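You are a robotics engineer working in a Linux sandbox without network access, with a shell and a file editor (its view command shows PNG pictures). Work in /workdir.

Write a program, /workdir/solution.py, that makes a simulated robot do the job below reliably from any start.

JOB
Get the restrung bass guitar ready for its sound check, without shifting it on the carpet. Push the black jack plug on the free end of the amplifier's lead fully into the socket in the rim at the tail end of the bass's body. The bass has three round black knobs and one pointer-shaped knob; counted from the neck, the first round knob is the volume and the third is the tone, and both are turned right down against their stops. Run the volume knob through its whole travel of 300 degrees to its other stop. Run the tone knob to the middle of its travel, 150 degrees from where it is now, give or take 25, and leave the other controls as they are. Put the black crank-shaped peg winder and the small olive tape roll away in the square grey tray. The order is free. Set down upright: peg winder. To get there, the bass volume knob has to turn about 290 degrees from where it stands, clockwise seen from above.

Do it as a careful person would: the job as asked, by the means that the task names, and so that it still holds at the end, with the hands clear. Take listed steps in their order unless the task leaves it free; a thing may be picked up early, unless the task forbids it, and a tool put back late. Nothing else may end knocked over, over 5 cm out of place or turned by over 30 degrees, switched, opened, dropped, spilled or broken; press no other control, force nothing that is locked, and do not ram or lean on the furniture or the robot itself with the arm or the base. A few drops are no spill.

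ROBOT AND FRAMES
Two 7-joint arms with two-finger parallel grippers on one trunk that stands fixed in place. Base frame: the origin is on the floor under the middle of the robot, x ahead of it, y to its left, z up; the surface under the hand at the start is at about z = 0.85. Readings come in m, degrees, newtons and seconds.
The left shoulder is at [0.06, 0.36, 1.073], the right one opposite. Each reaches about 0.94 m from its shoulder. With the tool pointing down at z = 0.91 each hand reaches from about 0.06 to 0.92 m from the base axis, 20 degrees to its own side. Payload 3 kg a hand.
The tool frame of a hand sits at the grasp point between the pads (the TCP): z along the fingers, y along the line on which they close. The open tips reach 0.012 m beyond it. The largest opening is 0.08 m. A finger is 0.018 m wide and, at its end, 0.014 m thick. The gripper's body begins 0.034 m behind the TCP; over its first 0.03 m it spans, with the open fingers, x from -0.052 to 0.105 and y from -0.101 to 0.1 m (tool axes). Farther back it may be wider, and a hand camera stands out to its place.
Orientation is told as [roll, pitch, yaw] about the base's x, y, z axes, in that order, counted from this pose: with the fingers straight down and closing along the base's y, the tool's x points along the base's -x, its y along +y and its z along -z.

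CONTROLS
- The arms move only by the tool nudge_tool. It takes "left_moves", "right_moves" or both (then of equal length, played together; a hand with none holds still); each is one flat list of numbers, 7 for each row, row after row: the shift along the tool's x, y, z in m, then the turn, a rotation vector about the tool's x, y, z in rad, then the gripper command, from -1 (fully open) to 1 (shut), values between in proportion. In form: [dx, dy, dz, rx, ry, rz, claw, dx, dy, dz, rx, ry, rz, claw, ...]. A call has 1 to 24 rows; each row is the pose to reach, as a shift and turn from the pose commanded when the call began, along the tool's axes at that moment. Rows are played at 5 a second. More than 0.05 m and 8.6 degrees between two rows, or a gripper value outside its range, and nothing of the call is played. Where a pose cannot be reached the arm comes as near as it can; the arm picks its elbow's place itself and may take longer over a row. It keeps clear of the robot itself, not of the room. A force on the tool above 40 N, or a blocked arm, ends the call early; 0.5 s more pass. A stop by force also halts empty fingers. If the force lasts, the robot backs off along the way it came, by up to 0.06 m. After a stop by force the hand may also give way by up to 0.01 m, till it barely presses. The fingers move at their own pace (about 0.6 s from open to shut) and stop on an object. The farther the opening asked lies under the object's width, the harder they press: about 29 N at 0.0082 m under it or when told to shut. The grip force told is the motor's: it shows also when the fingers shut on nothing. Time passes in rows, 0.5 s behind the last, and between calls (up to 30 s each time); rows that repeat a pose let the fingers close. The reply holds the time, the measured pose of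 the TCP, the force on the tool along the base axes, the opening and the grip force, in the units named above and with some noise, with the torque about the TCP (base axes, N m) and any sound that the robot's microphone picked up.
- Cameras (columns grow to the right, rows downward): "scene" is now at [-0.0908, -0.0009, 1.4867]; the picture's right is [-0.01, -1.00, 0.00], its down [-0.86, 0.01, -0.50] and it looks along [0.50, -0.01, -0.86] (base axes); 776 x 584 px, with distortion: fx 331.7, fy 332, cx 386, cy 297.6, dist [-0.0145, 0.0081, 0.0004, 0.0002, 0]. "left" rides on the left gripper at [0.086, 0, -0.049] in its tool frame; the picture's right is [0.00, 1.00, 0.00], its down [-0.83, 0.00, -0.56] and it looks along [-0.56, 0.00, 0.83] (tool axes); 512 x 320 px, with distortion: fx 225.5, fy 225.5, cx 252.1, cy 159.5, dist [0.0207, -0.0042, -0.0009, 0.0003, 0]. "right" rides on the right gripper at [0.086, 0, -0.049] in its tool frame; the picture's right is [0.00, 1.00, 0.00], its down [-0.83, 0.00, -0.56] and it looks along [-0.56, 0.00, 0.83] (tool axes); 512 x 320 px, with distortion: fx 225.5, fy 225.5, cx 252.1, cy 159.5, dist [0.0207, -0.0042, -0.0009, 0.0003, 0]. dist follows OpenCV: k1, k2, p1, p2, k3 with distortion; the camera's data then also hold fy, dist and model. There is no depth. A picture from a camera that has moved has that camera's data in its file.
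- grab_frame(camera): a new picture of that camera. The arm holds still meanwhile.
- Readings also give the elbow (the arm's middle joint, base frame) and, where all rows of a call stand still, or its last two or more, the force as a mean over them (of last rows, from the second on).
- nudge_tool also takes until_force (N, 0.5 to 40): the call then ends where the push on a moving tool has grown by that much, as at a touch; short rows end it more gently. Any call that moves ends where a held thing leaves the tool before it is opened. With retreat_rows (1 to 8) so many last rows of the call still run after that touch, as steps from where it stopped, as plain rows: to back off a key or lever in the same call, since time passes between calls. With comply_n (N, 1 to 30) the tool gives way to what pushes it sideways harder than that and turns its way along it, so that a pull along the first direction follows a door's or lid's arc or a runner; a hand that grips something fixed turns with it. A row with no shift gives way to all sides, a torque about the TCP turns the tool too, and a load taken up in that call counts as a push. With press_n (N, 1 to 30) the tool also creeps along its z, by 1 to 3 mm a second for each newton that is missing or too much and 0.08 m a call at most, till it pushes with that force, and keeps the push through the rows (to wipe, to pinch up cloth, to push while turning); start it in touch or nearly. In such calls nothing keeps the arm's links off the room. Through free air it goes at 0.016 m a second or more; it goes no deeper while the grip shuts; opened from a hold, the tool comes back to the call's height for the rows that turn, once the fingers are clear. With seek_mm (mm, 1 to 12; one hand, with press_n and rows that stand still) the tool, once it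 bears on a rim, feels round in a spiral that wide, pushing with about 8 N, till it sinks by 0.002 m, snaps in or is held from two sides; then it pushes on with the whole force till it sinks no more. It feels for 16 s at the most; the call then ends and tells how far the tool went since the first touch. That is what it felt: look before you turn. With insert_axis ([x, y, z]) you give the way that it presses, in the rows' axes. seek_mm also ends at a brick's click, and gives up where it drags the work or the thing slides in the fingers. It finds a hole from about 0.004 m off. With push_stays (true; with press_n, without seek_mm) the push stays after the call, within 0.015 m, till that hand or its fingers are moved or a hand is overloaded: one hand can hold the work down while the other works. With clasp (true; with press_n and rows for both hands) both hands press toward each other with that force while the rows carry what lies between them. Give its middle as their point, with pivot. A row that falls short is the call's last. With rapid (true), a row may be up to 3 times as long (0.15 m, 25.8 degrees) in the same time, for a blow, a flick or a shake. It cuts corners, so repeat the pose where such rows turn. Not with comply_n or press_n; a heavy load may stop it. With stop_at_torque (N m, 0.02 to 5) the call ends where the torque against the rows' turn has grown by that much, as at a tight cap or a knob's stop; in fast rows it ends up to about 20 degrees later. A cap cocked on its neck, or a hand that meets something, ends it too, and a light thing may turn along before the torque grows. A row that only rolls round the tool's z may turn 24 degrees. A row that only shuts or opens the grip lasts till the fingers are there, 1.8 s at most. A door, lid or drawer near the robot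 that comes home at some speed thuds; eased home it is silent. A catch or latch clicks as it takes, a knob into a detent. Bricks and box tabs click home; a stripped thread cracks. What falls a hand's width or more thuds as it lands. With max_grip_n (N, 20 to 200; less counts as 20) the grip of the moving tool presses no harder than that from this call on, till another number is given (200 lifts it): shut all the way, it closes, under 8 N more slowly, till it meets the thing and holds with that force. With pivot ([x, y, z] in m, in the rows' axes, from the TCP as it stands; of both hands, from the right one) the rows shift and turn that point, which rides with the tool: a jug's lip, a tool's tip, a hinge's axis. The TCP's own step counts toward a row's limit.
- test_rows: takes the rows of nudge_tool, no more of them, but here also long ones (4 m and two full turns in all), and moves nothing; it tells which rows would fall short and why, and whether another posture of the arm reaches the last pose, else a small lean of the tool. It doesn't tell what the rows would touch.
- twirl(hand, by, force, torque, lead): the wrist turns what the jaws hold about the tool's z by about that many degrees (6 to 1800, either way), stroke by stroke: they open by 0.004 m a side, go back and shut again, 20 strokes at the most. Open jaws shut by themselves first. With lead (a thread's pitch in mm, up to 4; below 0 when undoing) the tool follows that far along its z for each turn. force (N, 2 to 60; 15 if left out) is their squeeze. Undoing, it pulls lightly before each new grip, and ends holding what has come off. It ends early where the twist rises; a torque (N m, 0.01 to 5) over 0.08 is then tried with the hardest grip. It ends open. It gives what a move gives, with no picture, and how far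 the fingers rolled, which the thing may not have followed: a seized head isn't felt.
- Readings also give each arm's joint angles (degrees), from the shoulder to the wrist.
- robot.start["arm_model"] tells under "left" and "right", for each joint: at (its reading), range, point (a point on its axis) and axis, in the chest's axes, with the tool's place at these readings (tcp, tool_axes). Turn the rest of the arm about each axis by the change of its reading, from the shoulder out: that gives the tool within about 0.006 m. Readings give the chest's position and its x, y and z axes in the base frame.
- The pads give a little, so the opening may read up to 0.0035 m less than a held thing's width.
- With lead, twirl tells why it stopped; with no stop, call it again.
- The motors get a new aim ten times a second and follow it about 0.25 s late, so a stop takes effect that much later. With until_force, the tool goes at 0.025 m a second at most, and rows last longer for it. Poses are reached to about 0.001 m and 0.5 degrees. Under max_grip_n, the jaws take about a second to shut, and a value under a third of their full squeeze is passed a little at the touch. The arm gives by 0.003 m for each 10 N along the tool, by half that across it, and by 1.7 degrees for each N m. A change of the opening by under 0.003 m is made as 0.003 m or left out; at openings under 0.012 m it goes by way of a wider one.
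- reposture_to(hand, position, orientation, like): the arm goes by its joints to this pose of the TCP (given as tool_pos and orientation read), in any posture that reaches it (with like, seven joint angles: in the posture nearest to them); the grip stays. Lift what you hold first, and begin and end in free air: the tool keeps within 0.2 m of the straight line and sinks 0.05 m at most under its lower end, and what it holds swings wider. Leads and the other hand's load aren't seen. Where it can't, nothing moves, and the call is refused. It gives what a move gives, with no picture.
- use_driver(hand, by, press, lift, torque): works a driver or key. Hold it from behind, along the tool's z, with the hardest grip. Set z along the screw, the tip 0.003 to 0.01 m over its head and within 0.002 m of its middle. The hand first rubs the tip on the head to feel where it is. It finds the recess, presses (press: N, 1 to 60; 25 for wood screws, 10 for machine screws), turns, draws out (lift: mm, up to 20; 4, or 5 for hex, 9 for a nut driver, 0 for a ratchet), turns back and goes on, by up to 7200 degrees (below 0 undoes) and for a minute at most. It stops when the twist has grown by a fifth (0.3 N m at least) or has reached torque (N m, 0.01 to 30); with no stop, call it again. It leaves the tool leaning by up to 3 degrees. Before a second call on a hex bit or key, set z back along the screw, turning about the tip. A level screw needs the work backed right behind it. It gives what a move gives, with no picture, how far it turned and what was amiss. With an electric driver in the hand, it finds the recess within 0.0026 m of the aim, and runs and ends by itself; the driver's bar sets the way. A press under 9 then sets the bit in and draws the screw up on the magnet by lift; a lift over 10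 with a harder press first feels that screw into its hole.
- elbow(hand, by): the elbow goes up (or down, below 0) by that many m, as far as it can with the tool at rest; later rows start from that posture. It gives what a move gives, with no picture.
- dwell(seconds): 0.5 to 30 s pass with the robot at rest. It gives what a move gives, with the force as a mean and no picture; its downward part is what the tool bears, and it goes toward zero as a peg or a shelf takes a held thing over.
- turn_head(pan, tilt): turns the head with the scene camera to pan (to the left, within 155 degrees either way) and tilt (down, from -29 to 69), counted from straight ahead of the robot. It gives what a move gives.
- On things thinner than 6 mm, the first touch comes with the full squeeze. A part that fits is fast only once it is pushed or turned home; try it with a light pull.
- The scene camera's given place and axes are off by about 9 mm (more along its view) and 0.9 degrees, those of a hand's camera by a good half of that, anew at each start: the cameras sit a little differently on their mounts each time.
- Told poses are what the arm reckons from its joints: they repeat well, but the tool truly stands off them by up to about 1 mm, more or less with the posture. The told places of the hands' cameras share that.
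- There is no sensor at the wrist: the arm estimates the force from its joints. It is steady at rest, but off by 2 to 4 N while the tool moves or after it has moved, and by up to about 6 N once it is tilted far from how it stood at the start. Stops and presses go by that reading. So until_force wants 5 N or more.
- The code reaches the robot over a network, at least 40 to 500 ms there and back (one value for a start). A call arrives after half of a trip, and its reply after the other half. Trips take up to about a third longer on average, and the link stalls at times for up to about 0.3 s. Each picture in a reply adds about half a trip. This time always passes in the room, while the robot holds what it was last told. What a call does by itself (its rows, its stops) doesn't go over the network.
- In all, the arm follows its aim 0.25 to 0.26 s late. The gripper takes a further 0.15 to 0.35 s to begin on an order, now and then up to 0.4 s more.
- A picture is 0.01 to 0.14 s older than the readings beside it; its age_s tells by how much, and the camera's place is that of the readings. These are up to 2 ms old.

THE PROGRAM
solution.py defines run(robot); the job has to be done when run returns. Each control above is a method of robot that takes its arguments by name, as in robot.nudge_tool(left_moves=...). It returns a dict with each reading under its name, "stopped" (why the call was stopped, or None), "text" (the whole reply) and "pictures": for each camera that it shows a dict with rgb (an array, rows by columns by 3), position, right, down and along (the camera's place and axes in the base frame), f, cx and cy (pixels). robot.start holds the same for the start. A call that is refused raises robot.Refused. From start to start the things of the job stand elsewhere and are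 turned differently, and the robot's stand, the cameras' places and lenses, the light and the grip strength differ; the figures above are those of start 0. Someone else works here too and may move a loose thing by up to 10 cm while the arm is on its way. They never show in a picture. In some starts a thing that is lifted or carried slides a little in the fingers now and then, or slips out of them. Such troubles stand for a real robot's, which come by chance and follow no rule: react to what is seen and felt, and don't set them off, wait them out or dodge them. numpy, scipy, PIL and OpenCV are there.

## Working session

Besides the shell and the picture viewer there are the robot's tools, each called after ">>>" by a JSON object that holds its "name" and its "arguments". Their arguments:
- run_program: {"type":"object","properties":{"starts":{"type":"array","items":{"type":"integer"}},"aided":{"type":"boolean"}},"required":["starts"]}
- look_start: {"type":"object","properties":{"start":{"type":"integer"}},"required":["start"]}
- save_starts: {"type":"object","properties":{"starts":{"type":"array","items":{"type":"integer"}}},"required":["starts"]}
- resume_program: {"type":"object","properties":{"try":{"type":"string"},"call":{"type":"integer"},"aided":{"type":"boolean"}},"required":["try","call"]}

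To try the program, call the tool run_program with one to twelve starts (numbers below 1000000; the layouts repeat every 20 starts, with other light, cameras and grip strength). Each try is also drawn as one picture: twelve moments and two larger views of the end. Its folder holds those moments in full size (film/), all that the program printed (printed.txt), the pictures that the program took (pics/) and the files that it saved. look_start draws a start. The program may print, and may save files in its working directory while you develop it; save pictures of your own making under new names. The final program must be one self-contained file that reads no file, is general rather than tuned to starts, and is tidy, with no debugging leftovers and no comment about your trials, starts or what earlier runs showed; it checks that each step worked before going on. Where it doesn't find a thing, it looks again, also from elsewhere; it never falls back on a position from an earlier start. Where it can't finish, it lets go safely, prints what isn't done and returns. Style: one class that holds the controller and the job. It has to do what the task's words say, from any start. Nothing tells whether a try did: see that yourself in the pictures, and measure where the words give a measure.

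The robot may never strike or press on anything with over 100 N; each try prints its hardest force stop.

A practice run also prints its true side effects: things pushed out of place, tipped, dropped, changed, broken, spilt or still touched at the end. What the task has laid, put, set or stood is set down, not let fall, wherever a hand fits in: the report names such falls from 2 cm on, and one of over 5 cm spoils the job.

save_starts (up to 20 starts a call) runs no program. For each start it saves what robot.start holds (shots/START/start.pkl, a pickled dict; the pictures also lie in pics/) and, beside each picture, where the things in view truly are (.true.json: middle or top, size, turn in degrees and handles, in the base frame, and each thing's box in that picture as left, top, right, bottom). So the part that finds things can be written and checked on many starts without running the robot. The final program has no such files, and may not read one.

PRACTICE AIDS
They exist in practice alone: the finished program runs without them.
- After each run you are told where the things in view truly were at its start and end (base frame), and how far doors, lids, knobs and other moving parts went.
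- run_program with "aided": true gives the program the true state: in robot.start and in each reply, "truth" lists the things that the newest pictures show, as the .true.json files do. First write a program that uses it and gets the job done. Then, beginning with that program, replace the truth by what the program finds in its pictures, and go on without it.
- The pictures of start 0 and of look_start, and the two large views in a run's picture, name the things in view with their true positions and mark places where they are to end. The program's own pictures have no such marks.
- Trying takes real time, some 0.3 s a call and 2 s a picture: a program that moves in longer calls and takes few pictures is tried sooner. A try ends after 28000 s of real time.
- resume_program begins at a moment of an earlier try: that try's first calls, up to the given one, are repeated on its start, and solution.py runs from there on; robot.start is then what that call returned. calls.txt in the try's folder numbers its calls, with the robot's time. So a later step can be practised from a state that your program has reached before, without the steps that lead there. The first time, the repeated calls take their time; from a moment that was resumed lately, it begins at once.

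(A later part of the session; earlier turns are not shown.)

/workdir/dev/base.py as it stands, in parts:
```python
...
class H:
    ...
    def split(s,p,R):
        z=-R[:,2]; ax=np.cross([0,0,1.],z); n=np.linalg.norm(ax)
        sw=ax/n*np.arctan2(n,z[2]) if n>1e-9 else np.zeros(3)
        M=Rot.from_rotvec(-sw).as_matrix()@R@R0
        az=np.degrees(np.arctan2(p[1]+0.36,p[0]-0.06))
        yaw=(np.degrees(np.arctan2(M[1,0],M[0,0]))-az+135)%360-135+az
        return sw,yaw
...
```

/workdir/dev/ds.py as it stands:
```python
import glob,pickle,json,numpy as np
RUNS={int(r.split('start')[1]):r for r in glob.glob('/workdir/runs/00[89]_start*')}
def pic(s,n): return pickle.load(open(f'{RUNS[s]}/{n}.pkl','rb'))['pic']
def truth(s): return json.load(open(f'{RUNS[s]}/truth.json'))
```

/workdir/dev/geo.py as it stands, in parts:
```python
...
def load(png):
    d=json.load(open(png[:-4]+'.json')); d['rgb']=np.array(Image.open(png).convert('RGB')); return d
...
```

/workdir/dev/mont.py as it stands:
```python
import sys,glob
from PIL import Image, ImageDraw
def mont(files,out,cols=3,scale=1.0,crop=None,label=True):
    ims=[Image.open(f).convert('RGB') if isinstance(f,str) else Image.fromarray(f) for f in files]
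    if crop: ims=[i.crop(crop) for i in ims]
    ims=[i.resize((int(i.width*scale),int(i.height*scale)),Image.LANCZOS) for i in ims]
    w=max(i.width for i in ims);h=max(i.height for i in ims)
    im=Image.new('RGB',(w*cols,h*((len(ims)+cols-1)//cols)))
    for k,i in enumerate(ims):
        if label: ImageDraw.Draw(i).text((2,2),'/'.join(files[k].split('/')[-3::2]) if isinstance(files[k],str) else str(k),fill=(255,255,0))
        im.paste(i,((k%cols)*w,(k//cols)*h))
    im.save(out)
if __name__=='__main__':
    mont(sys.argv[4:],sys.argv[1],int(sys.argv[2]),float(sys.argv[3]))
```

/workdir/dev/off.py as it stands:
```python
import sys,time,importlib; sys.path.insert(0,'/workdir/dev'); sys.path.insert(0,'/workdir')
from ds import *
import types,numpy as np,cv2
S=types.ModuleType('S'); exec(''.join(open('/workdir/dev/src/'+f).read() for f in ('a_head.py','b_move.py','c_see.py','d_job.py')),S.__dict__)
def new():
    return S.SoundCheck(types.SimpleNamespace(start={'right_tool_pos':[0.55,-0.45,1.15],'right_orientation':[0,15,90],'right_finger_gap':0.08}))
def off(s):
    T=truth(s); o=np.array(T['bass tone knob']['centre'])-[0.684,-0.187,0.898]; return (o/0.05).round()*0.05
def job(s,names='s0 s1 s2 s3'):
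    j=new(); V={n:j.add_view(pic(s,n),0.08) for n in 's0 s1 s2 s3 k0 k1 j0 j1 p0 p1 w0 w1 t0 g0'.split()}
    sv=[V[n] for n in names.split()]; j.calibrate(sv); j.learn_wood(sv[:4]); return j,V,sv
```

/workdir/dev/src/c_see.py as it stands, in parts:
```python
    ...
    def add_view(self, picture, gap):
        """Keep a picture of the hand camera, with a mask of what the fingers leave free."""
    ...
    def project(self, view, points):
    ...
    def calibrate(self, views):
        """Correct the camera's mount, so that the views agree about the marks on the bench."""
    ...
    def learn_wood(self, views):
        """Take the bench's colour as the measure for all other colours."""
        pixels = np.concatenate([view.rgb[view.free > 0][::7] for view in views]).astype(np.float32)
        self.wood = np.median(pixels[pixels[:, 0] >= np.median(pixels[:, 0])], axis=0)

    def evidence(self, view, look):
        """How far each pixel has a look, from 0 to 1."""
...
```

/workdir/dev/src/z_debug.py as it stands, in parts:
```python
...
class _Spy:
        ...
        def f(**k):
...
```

```bash
cd /workdir; cut -c1-210 runs/010_start40/log.txt | grep -v truth | awk 'NR>16'
```

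```text
           = Thing([0.5962, -0.4022, 0.85] 0 q0.80 c606)
   16.0 seek([tray]) -> True
           = Thing([0.3784, -0.4795, 0.85] 154 q0.94 c4602)
   16.0 seek([tape]) -> True
           = Thing([0.5589, -0.73, 0.85] 0 q0.85 c260)
   16.0 seek([winder]) -> True
           = Thing([0.4906, -0.4725, 0.85] -111 q0.80 c427)
   16.0 spots([tape]) -> [Spot(2.01 [0.378, -0.48, 0.869])]
   16.0 spots([tape]) -> [Spot(2.32 [0.385, -0.466, 0.87])]
   16.0 spots([tape]) -> [Spot(2.41 [0.378, -0.48, 0.871])]
   16.0 spots([tape]) -> [Spot(2.38 [0.378, -0.48, 0.871])]
   16.0 spots([tape]) -> [Spot(3.00 [0.372, -0.493, 0.872])]
   16.0 grasps([tape]) -> [Plan({'cost': 2.007, 'pitch': 0, 'yaw': 15.0})]
   16.0 spots([winder]) -> [Spot(0.00 [0.385, -0.466, 0.914])]
   16.0 spots([winder]) -> [Spot(0.00 [0.385, -0.466, 0.914])]
   16.0 spots([winder]) -> [Spot(0.00 [0.398, -0.473, 0.914])]
   16.0 spots([winder]) -> [Spot(0.00 [0.385, -0.466, 0.914])]
   16.0 spots([winder]) -> [Spot(0.00 [0.385, -0.466, 0.914])]
   16.0 grasps([winder]) -> [Plan({'cost': 0.018, 'pitch': 0, 'yaw': -20.82})]
   #12 test_rows every row is in reach
   #13 r [0.491, -0.4716, 0.9639] [0.0, -0.2, -21.0] F[-0.3, -0.8, -0.4] M0.12 gap 0.08  
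   #14 grab_frame 
   24.8 still_there([winder]) -> True
           = Thing([0.4892, -0.4719, 0.85] -109 q0.91 c527)
   #15 r [0.4896, -0.4718, 0.9437] [0.0, 0.0, -20.9] F[-0.7, 0.2, 0.6] M0.01 gap 0.029  
   #16 grab_frame 
   #17 r [0.489, -0.4719, 0.9099] [0.0, 0.0, -20.9] F[-1.1, -1.6, -0.7] M0.01 gap 0.029 {'until_force': 8} 
   #18 r [0.489, -0.4719, 0.9099] [0.0, 0.0, -20.9] F[-1.0, -1.6, -0.6] M0.02 gap 0.0136 {'max_grip_n': 200} 
   29.5 take([winder]) -> True
           = Thing([0.4892, -0.4719, 0.85] -109 q0.91 c527)
   #19 r [0.489, -0.4719, 0.9446] [0.0, 0.0, -20.9] F[-0.1, -1.1, -1.7] M0.08 gap 0.0136  
   30.7 spots([winder]) -> [Spot(-4.16 [0.394, -0.514, 0.914])]
   #20 test_rows every row is in reach
   #21 r [0.3944, -0.5144, 0.9451] [0.2, 0.3, -26.4] F[1.1, -1.5, -0.9] M0.03 gap 0.0136  
   #22 grab_frame 
   32.6 still_there([tray]) -> True
           = Thing([0.3759, -0.4789, 0.85] 154 q0.93 c6836)
   #23 r [0.3919, -0.5143, 0.9278] [0.0, -0.3, -26.3] F[1.0, 0.3, -0.2] M0.15 gap 0.0136  
   #24 r [0.3925, -0.5136, 0.9139] [-0.2, 0.1, -26.3] F[0.5, 0.6, 0.5] M0.09 gap 0.0136 {'until_force': 7} stopped in row 5 (right hand): the force on the tool changed by as much as was asked; the commanded pos
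   #25 r [0.3925, -0.5136, 0.9139] [-0.2, 0.1, -26.3] F[0.3, 0.5, -0.1] M0.08 gap 0.0206  
   #26 r [0.3921, -0.5138, 0.9488] [-0.2, 0.1, -26.3] F[-1.5, -1.3, -1.1] M0.02 gap 0.0206  
   38.6 stow([winder]) -> None
   #27 r [0.3921, -0.5135, 0.9599] [-0.2, 0.1, -26.3] F[0.3, -0.7, -0.7] M0.04 gap 0.08  
   #28 r [0.3927, -0.5137, 0.9937] [0.4, -0.1, -20.0] F[1.4, -0.7, -0.2] M-0.06 gap 0.08  
   #29 grab_frame 
   40.7 still_there([tray]) -> True
           = Thing([0.3763, -0.4791, 0.85] 154 q0.92 c4369)
   40.7 seek([winder]) -> True
           = Thing([0.3917, -0.5142, 0.854] 165 q0.62 c175)
   40.7 still_there([winder]) -> False
           = Thing([0.3917, -0.5142, 0.854] 165 q0.62 c175)
   40.7 check([winder]) -> None
   40.7 spots([tape]) -> [Spot(6.19 [0.37, -0.459, 0.869])]
   40.7 spots([tape]) -> [Spot(7.11 [0.37, -0.459, 0.87])]
   40.7 spots([tape]) -> [Spot(6.74 [0.383, -0.466, 0.871])]
   40.7 spots([tape]) -> [Spot(5.66 [0.383, -0.466, 0.871])]
   40.7 spots([tape]) -> [Spot(2.93 [0.383, -0.466, 0.872])]
   40.7 grasps([tape]) -> [Plan({'cost': 4.125, 'pitch': 24, 'yaw': 15.0})]
   40.7 spots([winder]) -> [Spot(0.00 [0.383, -0.466, 0.914])]
   40.7 spots([winder]) -> [Spot(0.00 [0.396, -0.472, 0.914])]
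   40.7 spots([winder]) -> [Spot(0.00 [0.383, -0.466, 0.914])]
   40.7 spots([winder]) -> [Spot(0.00 [0.383, -0.466, 0.914])]
   40.7 spots([winder]) -> [Spot(0.00 [0.383, -0.466, 0.914])]
   40.7 grasps([winder]) -> [Plan({'cost': 0.023, 'pitch': 0, 'yaw': 434.658})]
   #30 test_rows every row is in reach
   #31 r [0.3912, -0.5145, 0.9689] [0.0, 0.2, 75.0] F[0.4, -0.6, -0.1] M-0.06 gap 0.08  
   #32 grab_frame 
   45.0 seek([winder]) -> True
           = Thing([0.3981, -0.5111, 0.854] -98 q0.59 c263)
   45.0 still_there([winder]) -> False
           = Thing([0.3981, -0.5111, 0.854] -98 q0.59 c263)
   45.0 take([winder]) -> False
           = Thing([0.3981, -0.5111, 0.854] -98 q0.59 c263)
   45.0 stow([winder]) -> None
   #33 r [0.3984, -0.5112, 0.9935] [0.0, 0.2, 79.7] F[-0.3, -2.7, -1.8] M-0.14 gap 0.08  
   #34 grab_frame 
   46.2 still_there([tray]) -> True
           = Thing([0.3786, -0.4799, 0.85] 154 q0.86 c2636)
   46.2 seek([winder]) -> True
           = Thing([0.3935, -0.5163, 0.854] -115 q0.82 c230)
   46.2 still_there([winder]) -> False
           = Thing([0.3935, -0.5163, 0.854] -115 q0.82 c230)
   46.2 check([winder]) -> None
   46.2 spots([tape]) -> [Spot(7.69 [0.372, -0.46, 0.869])]
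   46.2 spots([tape]) -> [Spot(7.04 [0.372, -0.46, 0.87])]
   46.2 spots([tape]) -> [Spot(7.10 [0.372, -0.46, 0.871])]
   46.2 spots([tape]) -> [Spot(6.02 [0.372, -0.46, 0.871])]
   46.2 spots([tape]) -> [Spot(6.23 [0.365, -0.473, 0.872])]
   46.2 grasps([tape]) -> [Plan({'cost': 6.621, 'pitch': 12, 'yaw': 15.0})]
   #35 test_rows every row is in reach
   #36 r [0.5638, -0.7287, 0.959] [0.6, 12.2, 14.9] F[-0.3, 0.8, -0.7] M0.1 gap 0.08  
   #37 grab_frame 
   50.0 still_there([tape]) -> True
           = Thing([0.5589, -0.7306, 0.85] 0 q0.85 c238)
   #38 r [0.5642, -0.7291, 0.8908] [-0.5, 12.0, 14.8] F[1.3, -0.5, 0.4] M0.06 gap 0.043  
   #39 grab_frame 
   #40 r [0.5592, -0.7313, 0.8662] [0.1, 12.0, 15.4] F[0.6, -0.4, -0.7] M0.07 gap 0.043 {'until_force': 8} 
   #41 r [0.5591, -0.7312, 0.8662] [0.1, 12.0, 15.4] F[0.5, -0.3, -0.6] M0.07 gap 0.0262 {'max_grip_n': 20} 
   54.8 take([tape]) -> True
           = Thing([0.5589, -0.7306, 0.85] 0 q0.85 c238)
   #42 r [0.5587, -0.7307, 0.9008] [0.1, 12.0, 15.4] F[1.3, -0.3, -2.4] M-0.08 gap 0.0262  
   56.0 spots([tape]) -> [Spot(6.08 [0.36, -0.464, 0.87])]
   #43 test_rows every row is in reach
   #44 r [0.3601, -0.4639, 0.9015] [-0.2, 11.9, -26.2] F[1.4, -0.9, -1.1] M0.1 gap 0.0262  
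   #45 grab_frame 
   60.1 still_there([tray]) -> True
           = Thing([0.3771, -0.4789, 0.85] 154 q0.87 c3126)
   #46 r [0.3577, -0.4626, 0.884] [0.2, 11.9, -25.9] F[0.2, 0.1, -0.7] M0.0 gap 0.0262  
   #47 r [0.3586, -0.4631, 0.87] [0.2, 12.0, -26.0] F[-0.1, -1.0, 0.1] M-0.01 gap 0.0262 {'until_force': 7} stopped in row 5 (right hand): the force on the tool changed by as much as was asked; the commanded po
   #48 r [0.3586, -0.4631, 0.87] [0.2, 12.0, -26.0] F[-0.2, -1.0, 0.1] M-0.01 gap 0.0352  
   #49 r [0.3653, -0.4669, 0.9044] [0.2, 11.9, -26.0] F[-0.2, -1.8, -0.9] M-0.07 gap 0.0352  
   66.0 stow([tape]) -> None
   #50 r [0.3649, -0.4668, 0.9595] [0.0, 12.2, -26.0] F[0.3, 0.2, -1.4] M-0.01 gap 0.08  
   #51 r [0.3592, -0.4632, 0.9942] [-0.1, 0.0, -20.0] F[0.9, -0.6, -1.2] M0.05 gap 0.08  
   #52 grab_frame 
   68.8 still_there([tray]) -> True
           = Thing([0.3771, -0.4793, 0.85] 154 q0.87 c2425)
   68.8 still_there([tape]) -> True
           = Thing([0.3566, -0.464, 0.854] -41 q0.78 c188)
   68.8 check([tape]) -> None
   #53 r [0.6796, -0.1456, 0.9716] [-0.1, -0.1, 10.2] F[-0.1, -0.4, -0.8] M0.08 gap 0.08  
   #54 grab_frame 
   #55 r [0.6791, -0.1468, 0.9701] [0.0, 0.0, 100.2] F[-0.5, -0.6, -1.0] M0.1 gap 0.08  
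   #56 grab_frame 
   75.2 read_knobs() -> {volume:Thing([0.6732, -0.104, 0.9104] 0 q0.81 c191 line 331), boost:Thing([0.6828, -0.1474, 0.907] 0 q0.81 c224 line 311), tone:Thing([0.6824, -0.1907, 0.9038] 0 q0.74 c297 line 330)}
   #57 r [0.6824, -0.1932, 0.9348] [-2.3, -4.2, 115.7] F[0.4, 0.4, -0.2] M0.05 gap 0.08  
   #58 r [0.6822, -0.1932, 0.9349] [-2.3, -4.2, 115.7] F[0.4, 0.3, 0.1] M0.06 gap 0.035  
   #59 r [0.6824, -0.1915, 0.9047] [-1.8, -4.1, 116.0] F[1.1, -0.1, 0.5] M0.06 gap 0.035 {'until_force': 8} 
   #60 r [0.6822, -0.1902, 0.9045] [-1.8, -4.1, 116.0] F[1.1, -0.3, 0.2] M0.05 gap 0.035  
   #61 r [0.6837, -0.1897, 0.9048] [-2.0, -4.0, 115.9] F[3.4, 1.4, 0.3] M0.1 gap 0.0254 {'max_grip_n': 20} 
   #62 r [0.6823, -0.1897, 0.9047] [3.1, -3.0, 40.9] F[1.1, 2.7, 0.5] M-0.03 gap 0.0254  
   #63 r [0.6822, -0.1906, 0.9049] [3.1, -3.0, 40.7] F[0.7, 0.9, 0.4] M-0.01 gap 0.0344  
   #64 r [0.6826, -0.1903, 0.9042] [-1.7, -4.3, 116.6] F[-0.1, -0.2, -1.0] M-0.03 gap 0.0344  
   #65 r [0.6838, -0.1898, 0.9044] [-1.9, -4.2, 116.4] F[2.6, 1.0, -1.3] M-0.12 gap 0.026 {'max_grip_n': 20} 
   #66 r [0.6823, -0.1897, 0.9045] [3.5, -2.9, 40.9] F[-0.7, 2.1, -0.2] M0.07 gap 0.026  
   #67 r [0.6823, -0.1907, 0.9046] [3.5, -2.9, 40.9] F[-0.1, -0.6, -1.0] M0.08 gap 0.034  
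   #68 r [0.6823, -0.1929, 0.9347] [3.5, -2.9, 40.9] F[0.6, 0.3, -1.5] M-0.09 gap 0.034  
   96.5 turn_knob([Thing([0.6824, -0.1907, 0.9038] 0 q0.74 c297 line 330)]) -> False
   #69 r [0.683, -0.1929, 0.9596] [3.5, -2.9, 41.0] F[0.9, 0.2, -0.6] M0.04 gap 0.034  
   #70 r [0.6732, -0.107, 0.942] [-3.7, -3.1, 140.3] F[0.0, -2.0, -0.5] M0.1 gap 0.034  
   #71 r [0.6729, -0.107, 0.9418] [-3.7, -3.2, 140.2] F[0.3, -2.0, -0.5] M0.11 gap 0.034  
   #72 r [0.6727, -0.1038, 0.9108] [-3.3, -2.9, 140.2] F[0.4, -1.4, -0.7] M0.11 gap 0.034 {'until_force': 8} 
   #73 r [0.674, -0.1035, 0.912] [-3.3, -2.9, 139.6] F[0.3, -1.2, -0.9] M0.07 gap 0.034  
   #74 r [0.674, -0.1032, 0.9121] [-3.3, -2.8, 139.6] F[3.9, 1.3, -1.1] M0.07 gap 0.0254 {'max_grip_n': 20} 
   #75 r [0.6738, -0.1034, 0.9122] [1.4, -4.2, 69.0] F[2.0, 2.2, -0.1] M0.04 gap 0.0252  
   #76 r [0.6741, -0.1044, 0.9123] [1.4, -4.2, 69.0] F[2.0, 0.1, -0.1] M0.06 gap 0.0342  
   #77 r [0.6727, -0.1033, 0.9113] [-3.6, -2.9, 140.6] F[1.3, -0.3, -1.1] M-0.11 gap 0.0342  
   #78 r [0.6737, -0.1027, 0.9113] [-3.4, -2.8, 140.5] F[3.5, 2.8, -1.0] M-0.15 gap 0.0248 {'max_grip_n': 20} 
   #79 r [0.6738, -0.103, 0.9115] [1.7, -4.4, 69.5] F[3.8, 1.6, -1.3] M-0.02 gap 0.0246  
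   #80 r [0.6729, -0.1034, 0.9112] [1.7, -4.4, 69.5] F[1.4, -0.8, -0.3] M0.04 gap 0.0348  
   #81 r [0.6736, -0.1043, 0.9116] [-3.2, -2.9, 140.3] F[0.4, -1.6, -1.2] M-0.07 gap 0.0348  
   #82 r [0.674, -0.103, 0.9118] [-3.3, -2.8, 140.3] F[3.7, 0.7, -1.0] M-0.05 gap 0.0258 {'max_grip_n': 20} 
   #83 r [0.6738, -0.1031, 0.9118] [1.4, -4.3, 69.8] F[3.8, -0.1, -0.2] M-0.03 gap 0.0258  
   #84 r [0.6729, -0.1042, 0.9119] [1.4, -4.3, 69.3] F[0.5, -0.7, -1.0] M0.02 gap 0.0348  
   #85 r [0.6733, -0.1038, 0.9109] [-3.3, -2.9, 140.5] F[0.2, 0.4, -1.9] M-0.09 gap 0.0348  
   #86 r [0.6741, -0.103, 0.9112] [-3.3, -2.7, 140.4] F[3.5, 1.8, -1.9] M0.01 gap 0.0242 {'max_grip_n': 20} 
   #87 r [0.6741, -0.1032, 0.9113] [1.6, -4.1, 69.5] F[3.0, 1.5, -2.4] M-0.07 gap 0.0242  
   #88 r [0.6742, -0.1032, 0.9113] [1.6, -4.0, 69.5] F[0.0, -1.2, -2.4] M-0.07 gap 0.0342  
   #89 r [0.6727, -0.1049, 0.911] [-3.3, -2.6, 140.3] F[1.6, -0.7, -2.1] M-0.02 gap 0.0342  
   #90 r [0.6741, -0.103, 0.9116] [-3.4, -2.9, 140.4] F[8.7, 3.7, -2.3] M-0.03 gap 0.026 {'max_grip_n': 20} 
   #91 r [0.674, -0.1028, 0.9118] [-2.3, -3.9, 121.3] F[1.3, 0.1, 0.5] M-0.04 gap 0.0258 {'stop_at_torque': 0.15} stopped in row 15 (right hand): the torque grew by the amount asked; the commanded pose is now t
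   #92 r [0.674, -0.1028, 0.9118] [-2.3, -3.9, 121.3] F[1.2, -0.2, 0.5] M-0.03 gap 0.0348  
   #93 r [0.6727, -0.1074, 0.9412] [-2.3, -3.9, 121.3] F[0.9, 0.1, -2.1] M0.06 gap 0.0348  
  143.4 turn_knob([Thing([0.6732, -0.104, 0.9104] 0 q0.81 c191 line 331)]) -> True
   #94 r [0.6731, -0.1068, 0.9604] [-2.4, -3.9, 121.3] F[-0.4, -1.1, -2.3] M0.03 gap 0.0796  
   #95 r [0.6782, -0.1489, 0.9699] [0.2, -0.2, 9.8] F[0.1, 0.5, 0.2] M0.09 gap 0.0796  
   #96 grab_frame 
   #97 r [0.6782, -0.1488, 0.97] [0.1, 0.1, 100.0] F[-0.3, 0.1, -2.6] M0.07 gap 0.0796  
   #98 grab_frame 
  151.9 read_knobs() -> {volume:Thing([0.6729, -0.1041, 0.9101] 0 q0.82 c189 line 31), boost:Thing([0.6825, -0.1475, 0.9066] 0 q0.82 c223 line 310), tone:Thing([0.682, -0.191, 0.9035] 0 q0.74 c294 line 179)}
   #99 l [0.4767, 0.0118, 1.1272] [0.2, -0.2, 0.1] F[-0.8, 0.3, -0.6] M0.04 gap 0.0  left hand out of reach, approached as far as the arm can: row 9 (row 9: the arm would meet the other arm; short by 0.027 m an
   #100 l [0.4766, 0.0111, 1.1262] [0.2, -0.2, 0.2] F[-1.7, 1.1, -1.7] M0.06 gap 0.0 {'until_force': 6} left hand out of reach, approached as far as the arm can: row 2 (row 2: the arm would meet the other arm; 
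   #101 l [0.4766, 0.0111, 1.1262] [0.2, -0.2, 0.2] F[-1.7, 1.0, -1.7] M0.06 gap 0.0 {'until_force': 6} left hand out of reach, approached as far as the arm can: row 1 (row 1: the arm would meet the other arm; 
   #102 l [0.4766, 0.0111, 1.1262] [0.2, -0.2, 0.2] F[-1.7, 1.0, -1.7] M0.07 gap 0.0 {'until_force': 6} left hand out of reach, approached as far as the arm can: row 1 (row 1: the arm would meet the other arm; 
   #103 l [0.4766, 0.0111, 1.1262] [0.2, -0.2, 0.2] F[-1.7, 1.1, -1.8] M0.06 gap 0.0 {'until_force': 6} left hand out of reach, approached as far as the arm can: row 1 (row 1: the arm would meet the other arm; 
   #104 l [0.4766, 0.0111, 1.1262] [0.2, -0.2, 0.2] F[-1.7, 1.1, -1.8] M0.06 gap 0.0 {'until_force': 6} left hand out of reach, approached as far as the arm can: row 1 (row 1: the arm would meet the other arm; 
   #105 l [0.4766, 0.0111, 1.1262] [0.2, -0.2, 0.2] F[-1.7, 1.0, -1.8] M0.06 gap 0.0 {'until_force': 6} left hand out of reach, approached as far as the arm can: row 1 (row 1: the arm would meet the other arm; 
   #106 l [0.4766, 0.0111, 1.1262] [0.2, -0.2, 0.2] F[-1.7, 1.1, -1.8] M0.06 gap 0.0 {'until_force': 6} left hand out of reach, approached as far as the arm can: row 1 (row 1: the arm would meet the other arm; 
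   #107 l [0.4766, 0.0111, 1.1262] [0.2, -0.2, 0.2] F[-1.7, 1.1, -1.8] M0.06 gap 0.0 {'until_force': 6} left hand out of reach, approached as far as the arm can: row 1 (row 1: the arm would meet the other arm; 
   #108 l [0.4766, 0.0111, 1.1262] [0.2, -0.2, 0.2] F[-1.7, 1.1, -1.8] M0.07 gap 0.0 {'until_force': 6} left hand out of reach, approached as far as the arm can: row 1 (row 1: the arm would meet the other arm; 
   #109 l [0.4766, 0.0111, 1.1262] [0.2, -0.2, 0.2] F[-1.7, 1.1, -1.8] M0.07 gap 0.0 {'until_force': 6} left hand out of reach, approached as far as the arm can: row 1 (row 1: the arm would meet the other arm; 
   #110 l [0.4766, 0.0111, 1.1262] [0.2, -0.2, 0.2] F[-1.7, 1.1, -1.8] M0.07 gap 0.0 {'until_force': 6} left hand out of reach, approached as far as the arm can: row 1 (row 1: the arm would meet the other arm; 
   #111 l [0.4766, 0.0111, 1.1262] [0.2, -0.2, 0.2] F[-1.7, 1.1, -1.8] M0.06 gap 0.0 {'until_force': 6} left hand out of reach, approached as far as the arm can: row 1 (row 1: the arm would meet the other arm; 
   #112 l [0.4772, 0.0114, 1.078] [0.2, -0.2, 0.2] F[-0.4, -1.0, 0.0] M0.1 gap 0.0 {'press_n': 20, 'push_stays': True} 
   #113 r [0.6786, -0.1488, 1.0998] [0.1, 0.2, 99.9] F[1.5, -0.3, -1.5] M-0.05 gap 0.0796  
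   #114 l [0.4774, 0.0116, 1.1002] [0.1, -0.2, 0.1] F[-1.0, -1.3, -1.9] M0.0 gap 0.0  
END 168.8
```

```bash
cd /workdir/dev; cat >> off.py <<'E'
from geo import load
import glob,re
from mont import mont
def runjob(run):
    j=new(); fs=sorted(glob.glob(f'/workdir/runs/{run}/pics/*_right.png'))[1:]; gaps={}; g=0.08
    for l in open(f'/workdir/runs/{run}/log.txt'):
        m=re.match(r'\s+#(\d+) r .* gap ([\d.]+)',l)
        if m: g=float(m[2])
        m=re.match(r'\s+#(\d+) grab',l)
        if m: gaps[int(m[1])]=g
    num=lambda f:int(f.split('/')[-1][:3])
    sv=[j.add_view(load(f),0.08) for f in fs[:5]]; j.learn_wood(sv); j.calibrate(sv)
    V={num(f):j.add_view(load(f),gaps.get(num(f),0.08)) for f in fs}
    return j,V,sv
def draw(j,v,ths,im=None,z=1):
    im=cv2.resize(v.rgb if im is None else im,None,fx=z,fy=z,interpolation=cv2.INTER_CUBIC)
    for t in ths:
        for p in t.model.parts: cv2.polylines(im,[cv2.convexHull((((j.project(v,p@t.axes.T+t.place)+.5)*z-.5)*16).astype(np.int32))],True,(255,0,0),1,shift=4)
    return im
E
python3 - <<'E'
from off import *
j,V,sv=runjob('010_start40'); print(list(V))
ims=[]
for n in (22,29,32,34,45,52):
    v=V[n]; ims+=[(v.rgb*(0.6+0.4*v.free[...,None])).astype(np.uint8),(np.dstack([j.evidence(v,'black'),j.evidence(v,'olive'),j.evidence(v,'grey')*.6])*255).astype(np.uint8)]
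mont(ims,'/tmp/m.png',4,0.8,label=False)
E
```

```text
[3, 6, 8, 11, 13, 17, 20, 27, 35, 39, 41, 44, 47, 54, 63, 65, 68, 118, 120]Traceback (most recent call last):
  File "<stdin>", line 5, in <module>
KeyError: 22
```

View /tmp/m.png

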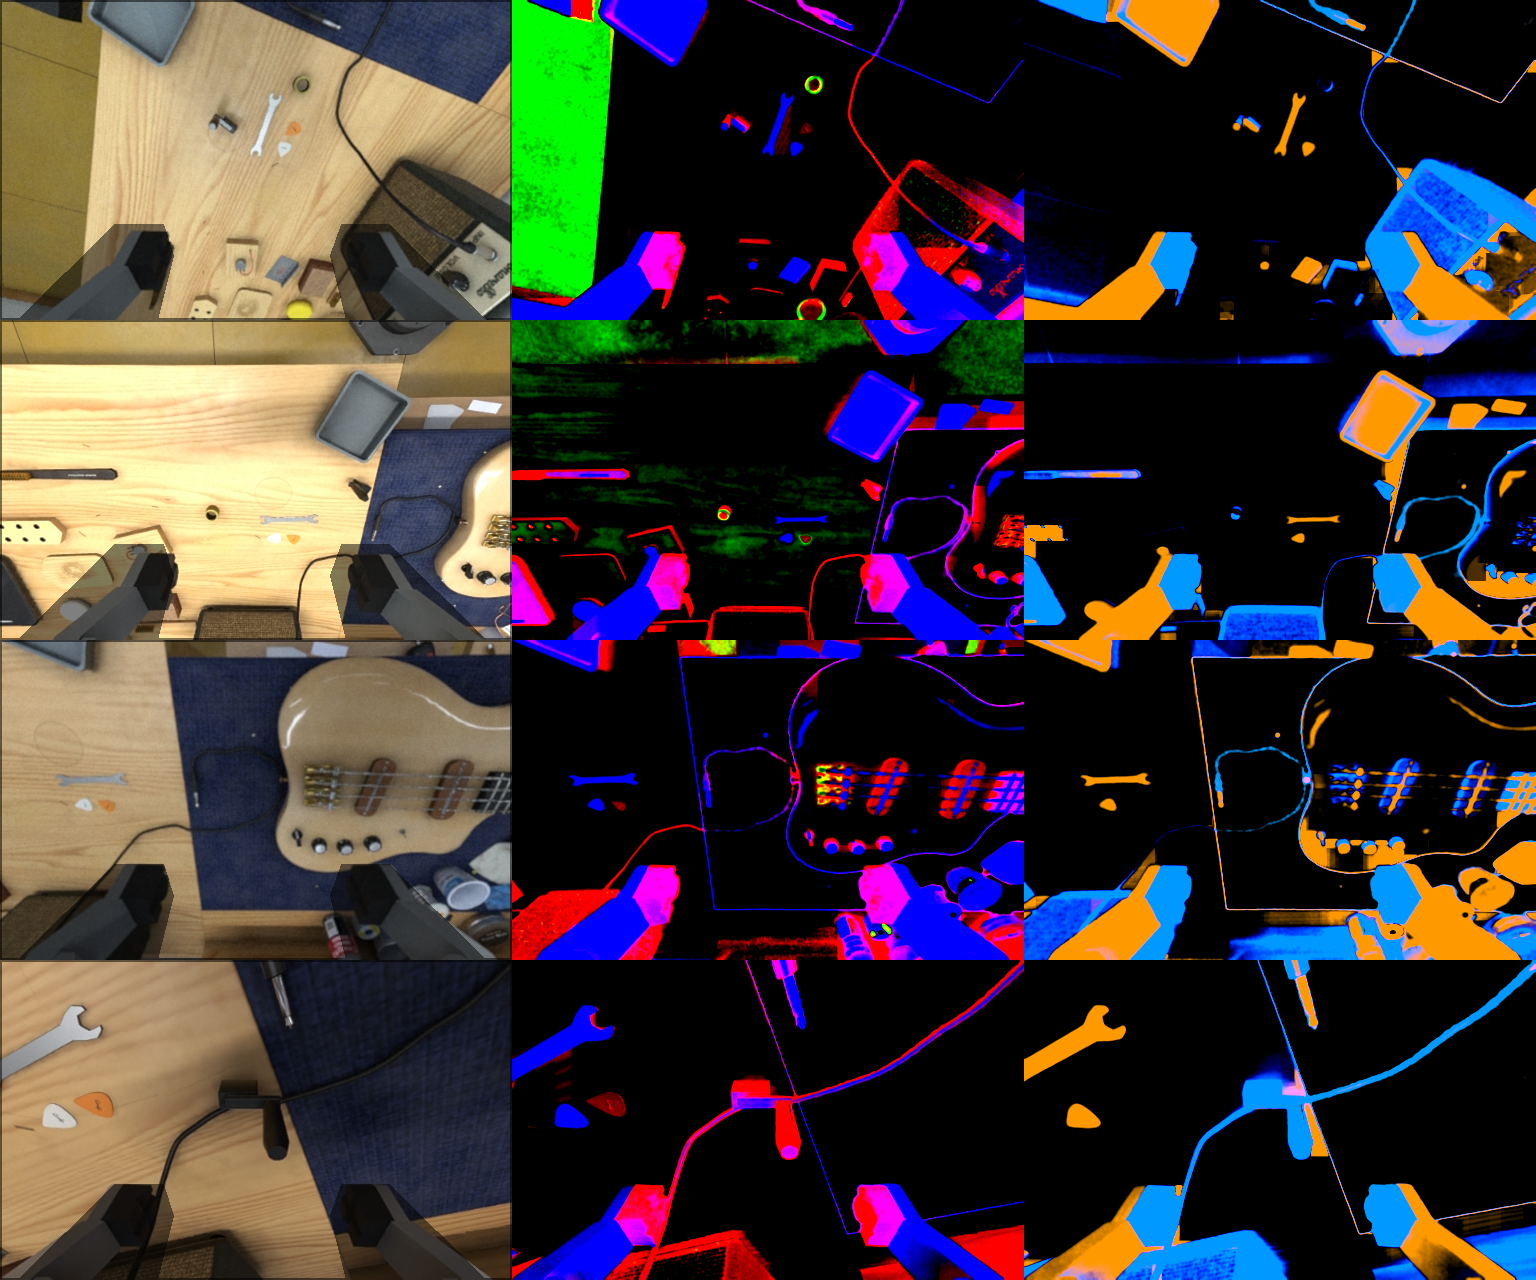

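```bash
cd /workdir/dev; sed -n '8,16p' ../runs/010_start40/calls.txt | cut -c1-150; python3 - <<'E'
s=open('off.py').read()
s=s.replace("V={num(f):j.add_view(load(f),gaps.get(num(f),0.08)) for f in fs}","V={n:j.add_view(load(f),g) for f,(n,g) in zip(fs,gaps.items())}")
open('off.py','w').write(s)
E
rm /tmp/m.png; python3 - <<'E'
from off import *
j,V,sv=runjob('010_start40'); print(list(V))
ims=[]
for n in (22,29,32,34,45,52):
    v=V[n]; ims+=[(v.rgb*(0.6+0.4*v.free[...,None])).astype(np.uint8),(np.dstack([j.evidence(v,'black'),j.evidence(v,'olive'),j.evidence(v,'grey')*.6])*255).astype(np.uint8)]
mont(ims,'/tmp/m.png',4,0.8,label=False)
E
```

```text
8 12.2 s nudge_tool
9 12.3 s grab_frame
10 16.0 s nudge_tool
11 16.1 s grab_frame
12 20.7 s test_rows
13 24.8 s nudge_tool
14 24.8 s grab_frame
15 26.2 s nudge_tool
16 26.3 s grab_frame
[3, 5, 7, 9, 11, 14, 16, 22, 29, 32, 34, 37, 39, 45, 52, 54, 56, 96, 98]
```

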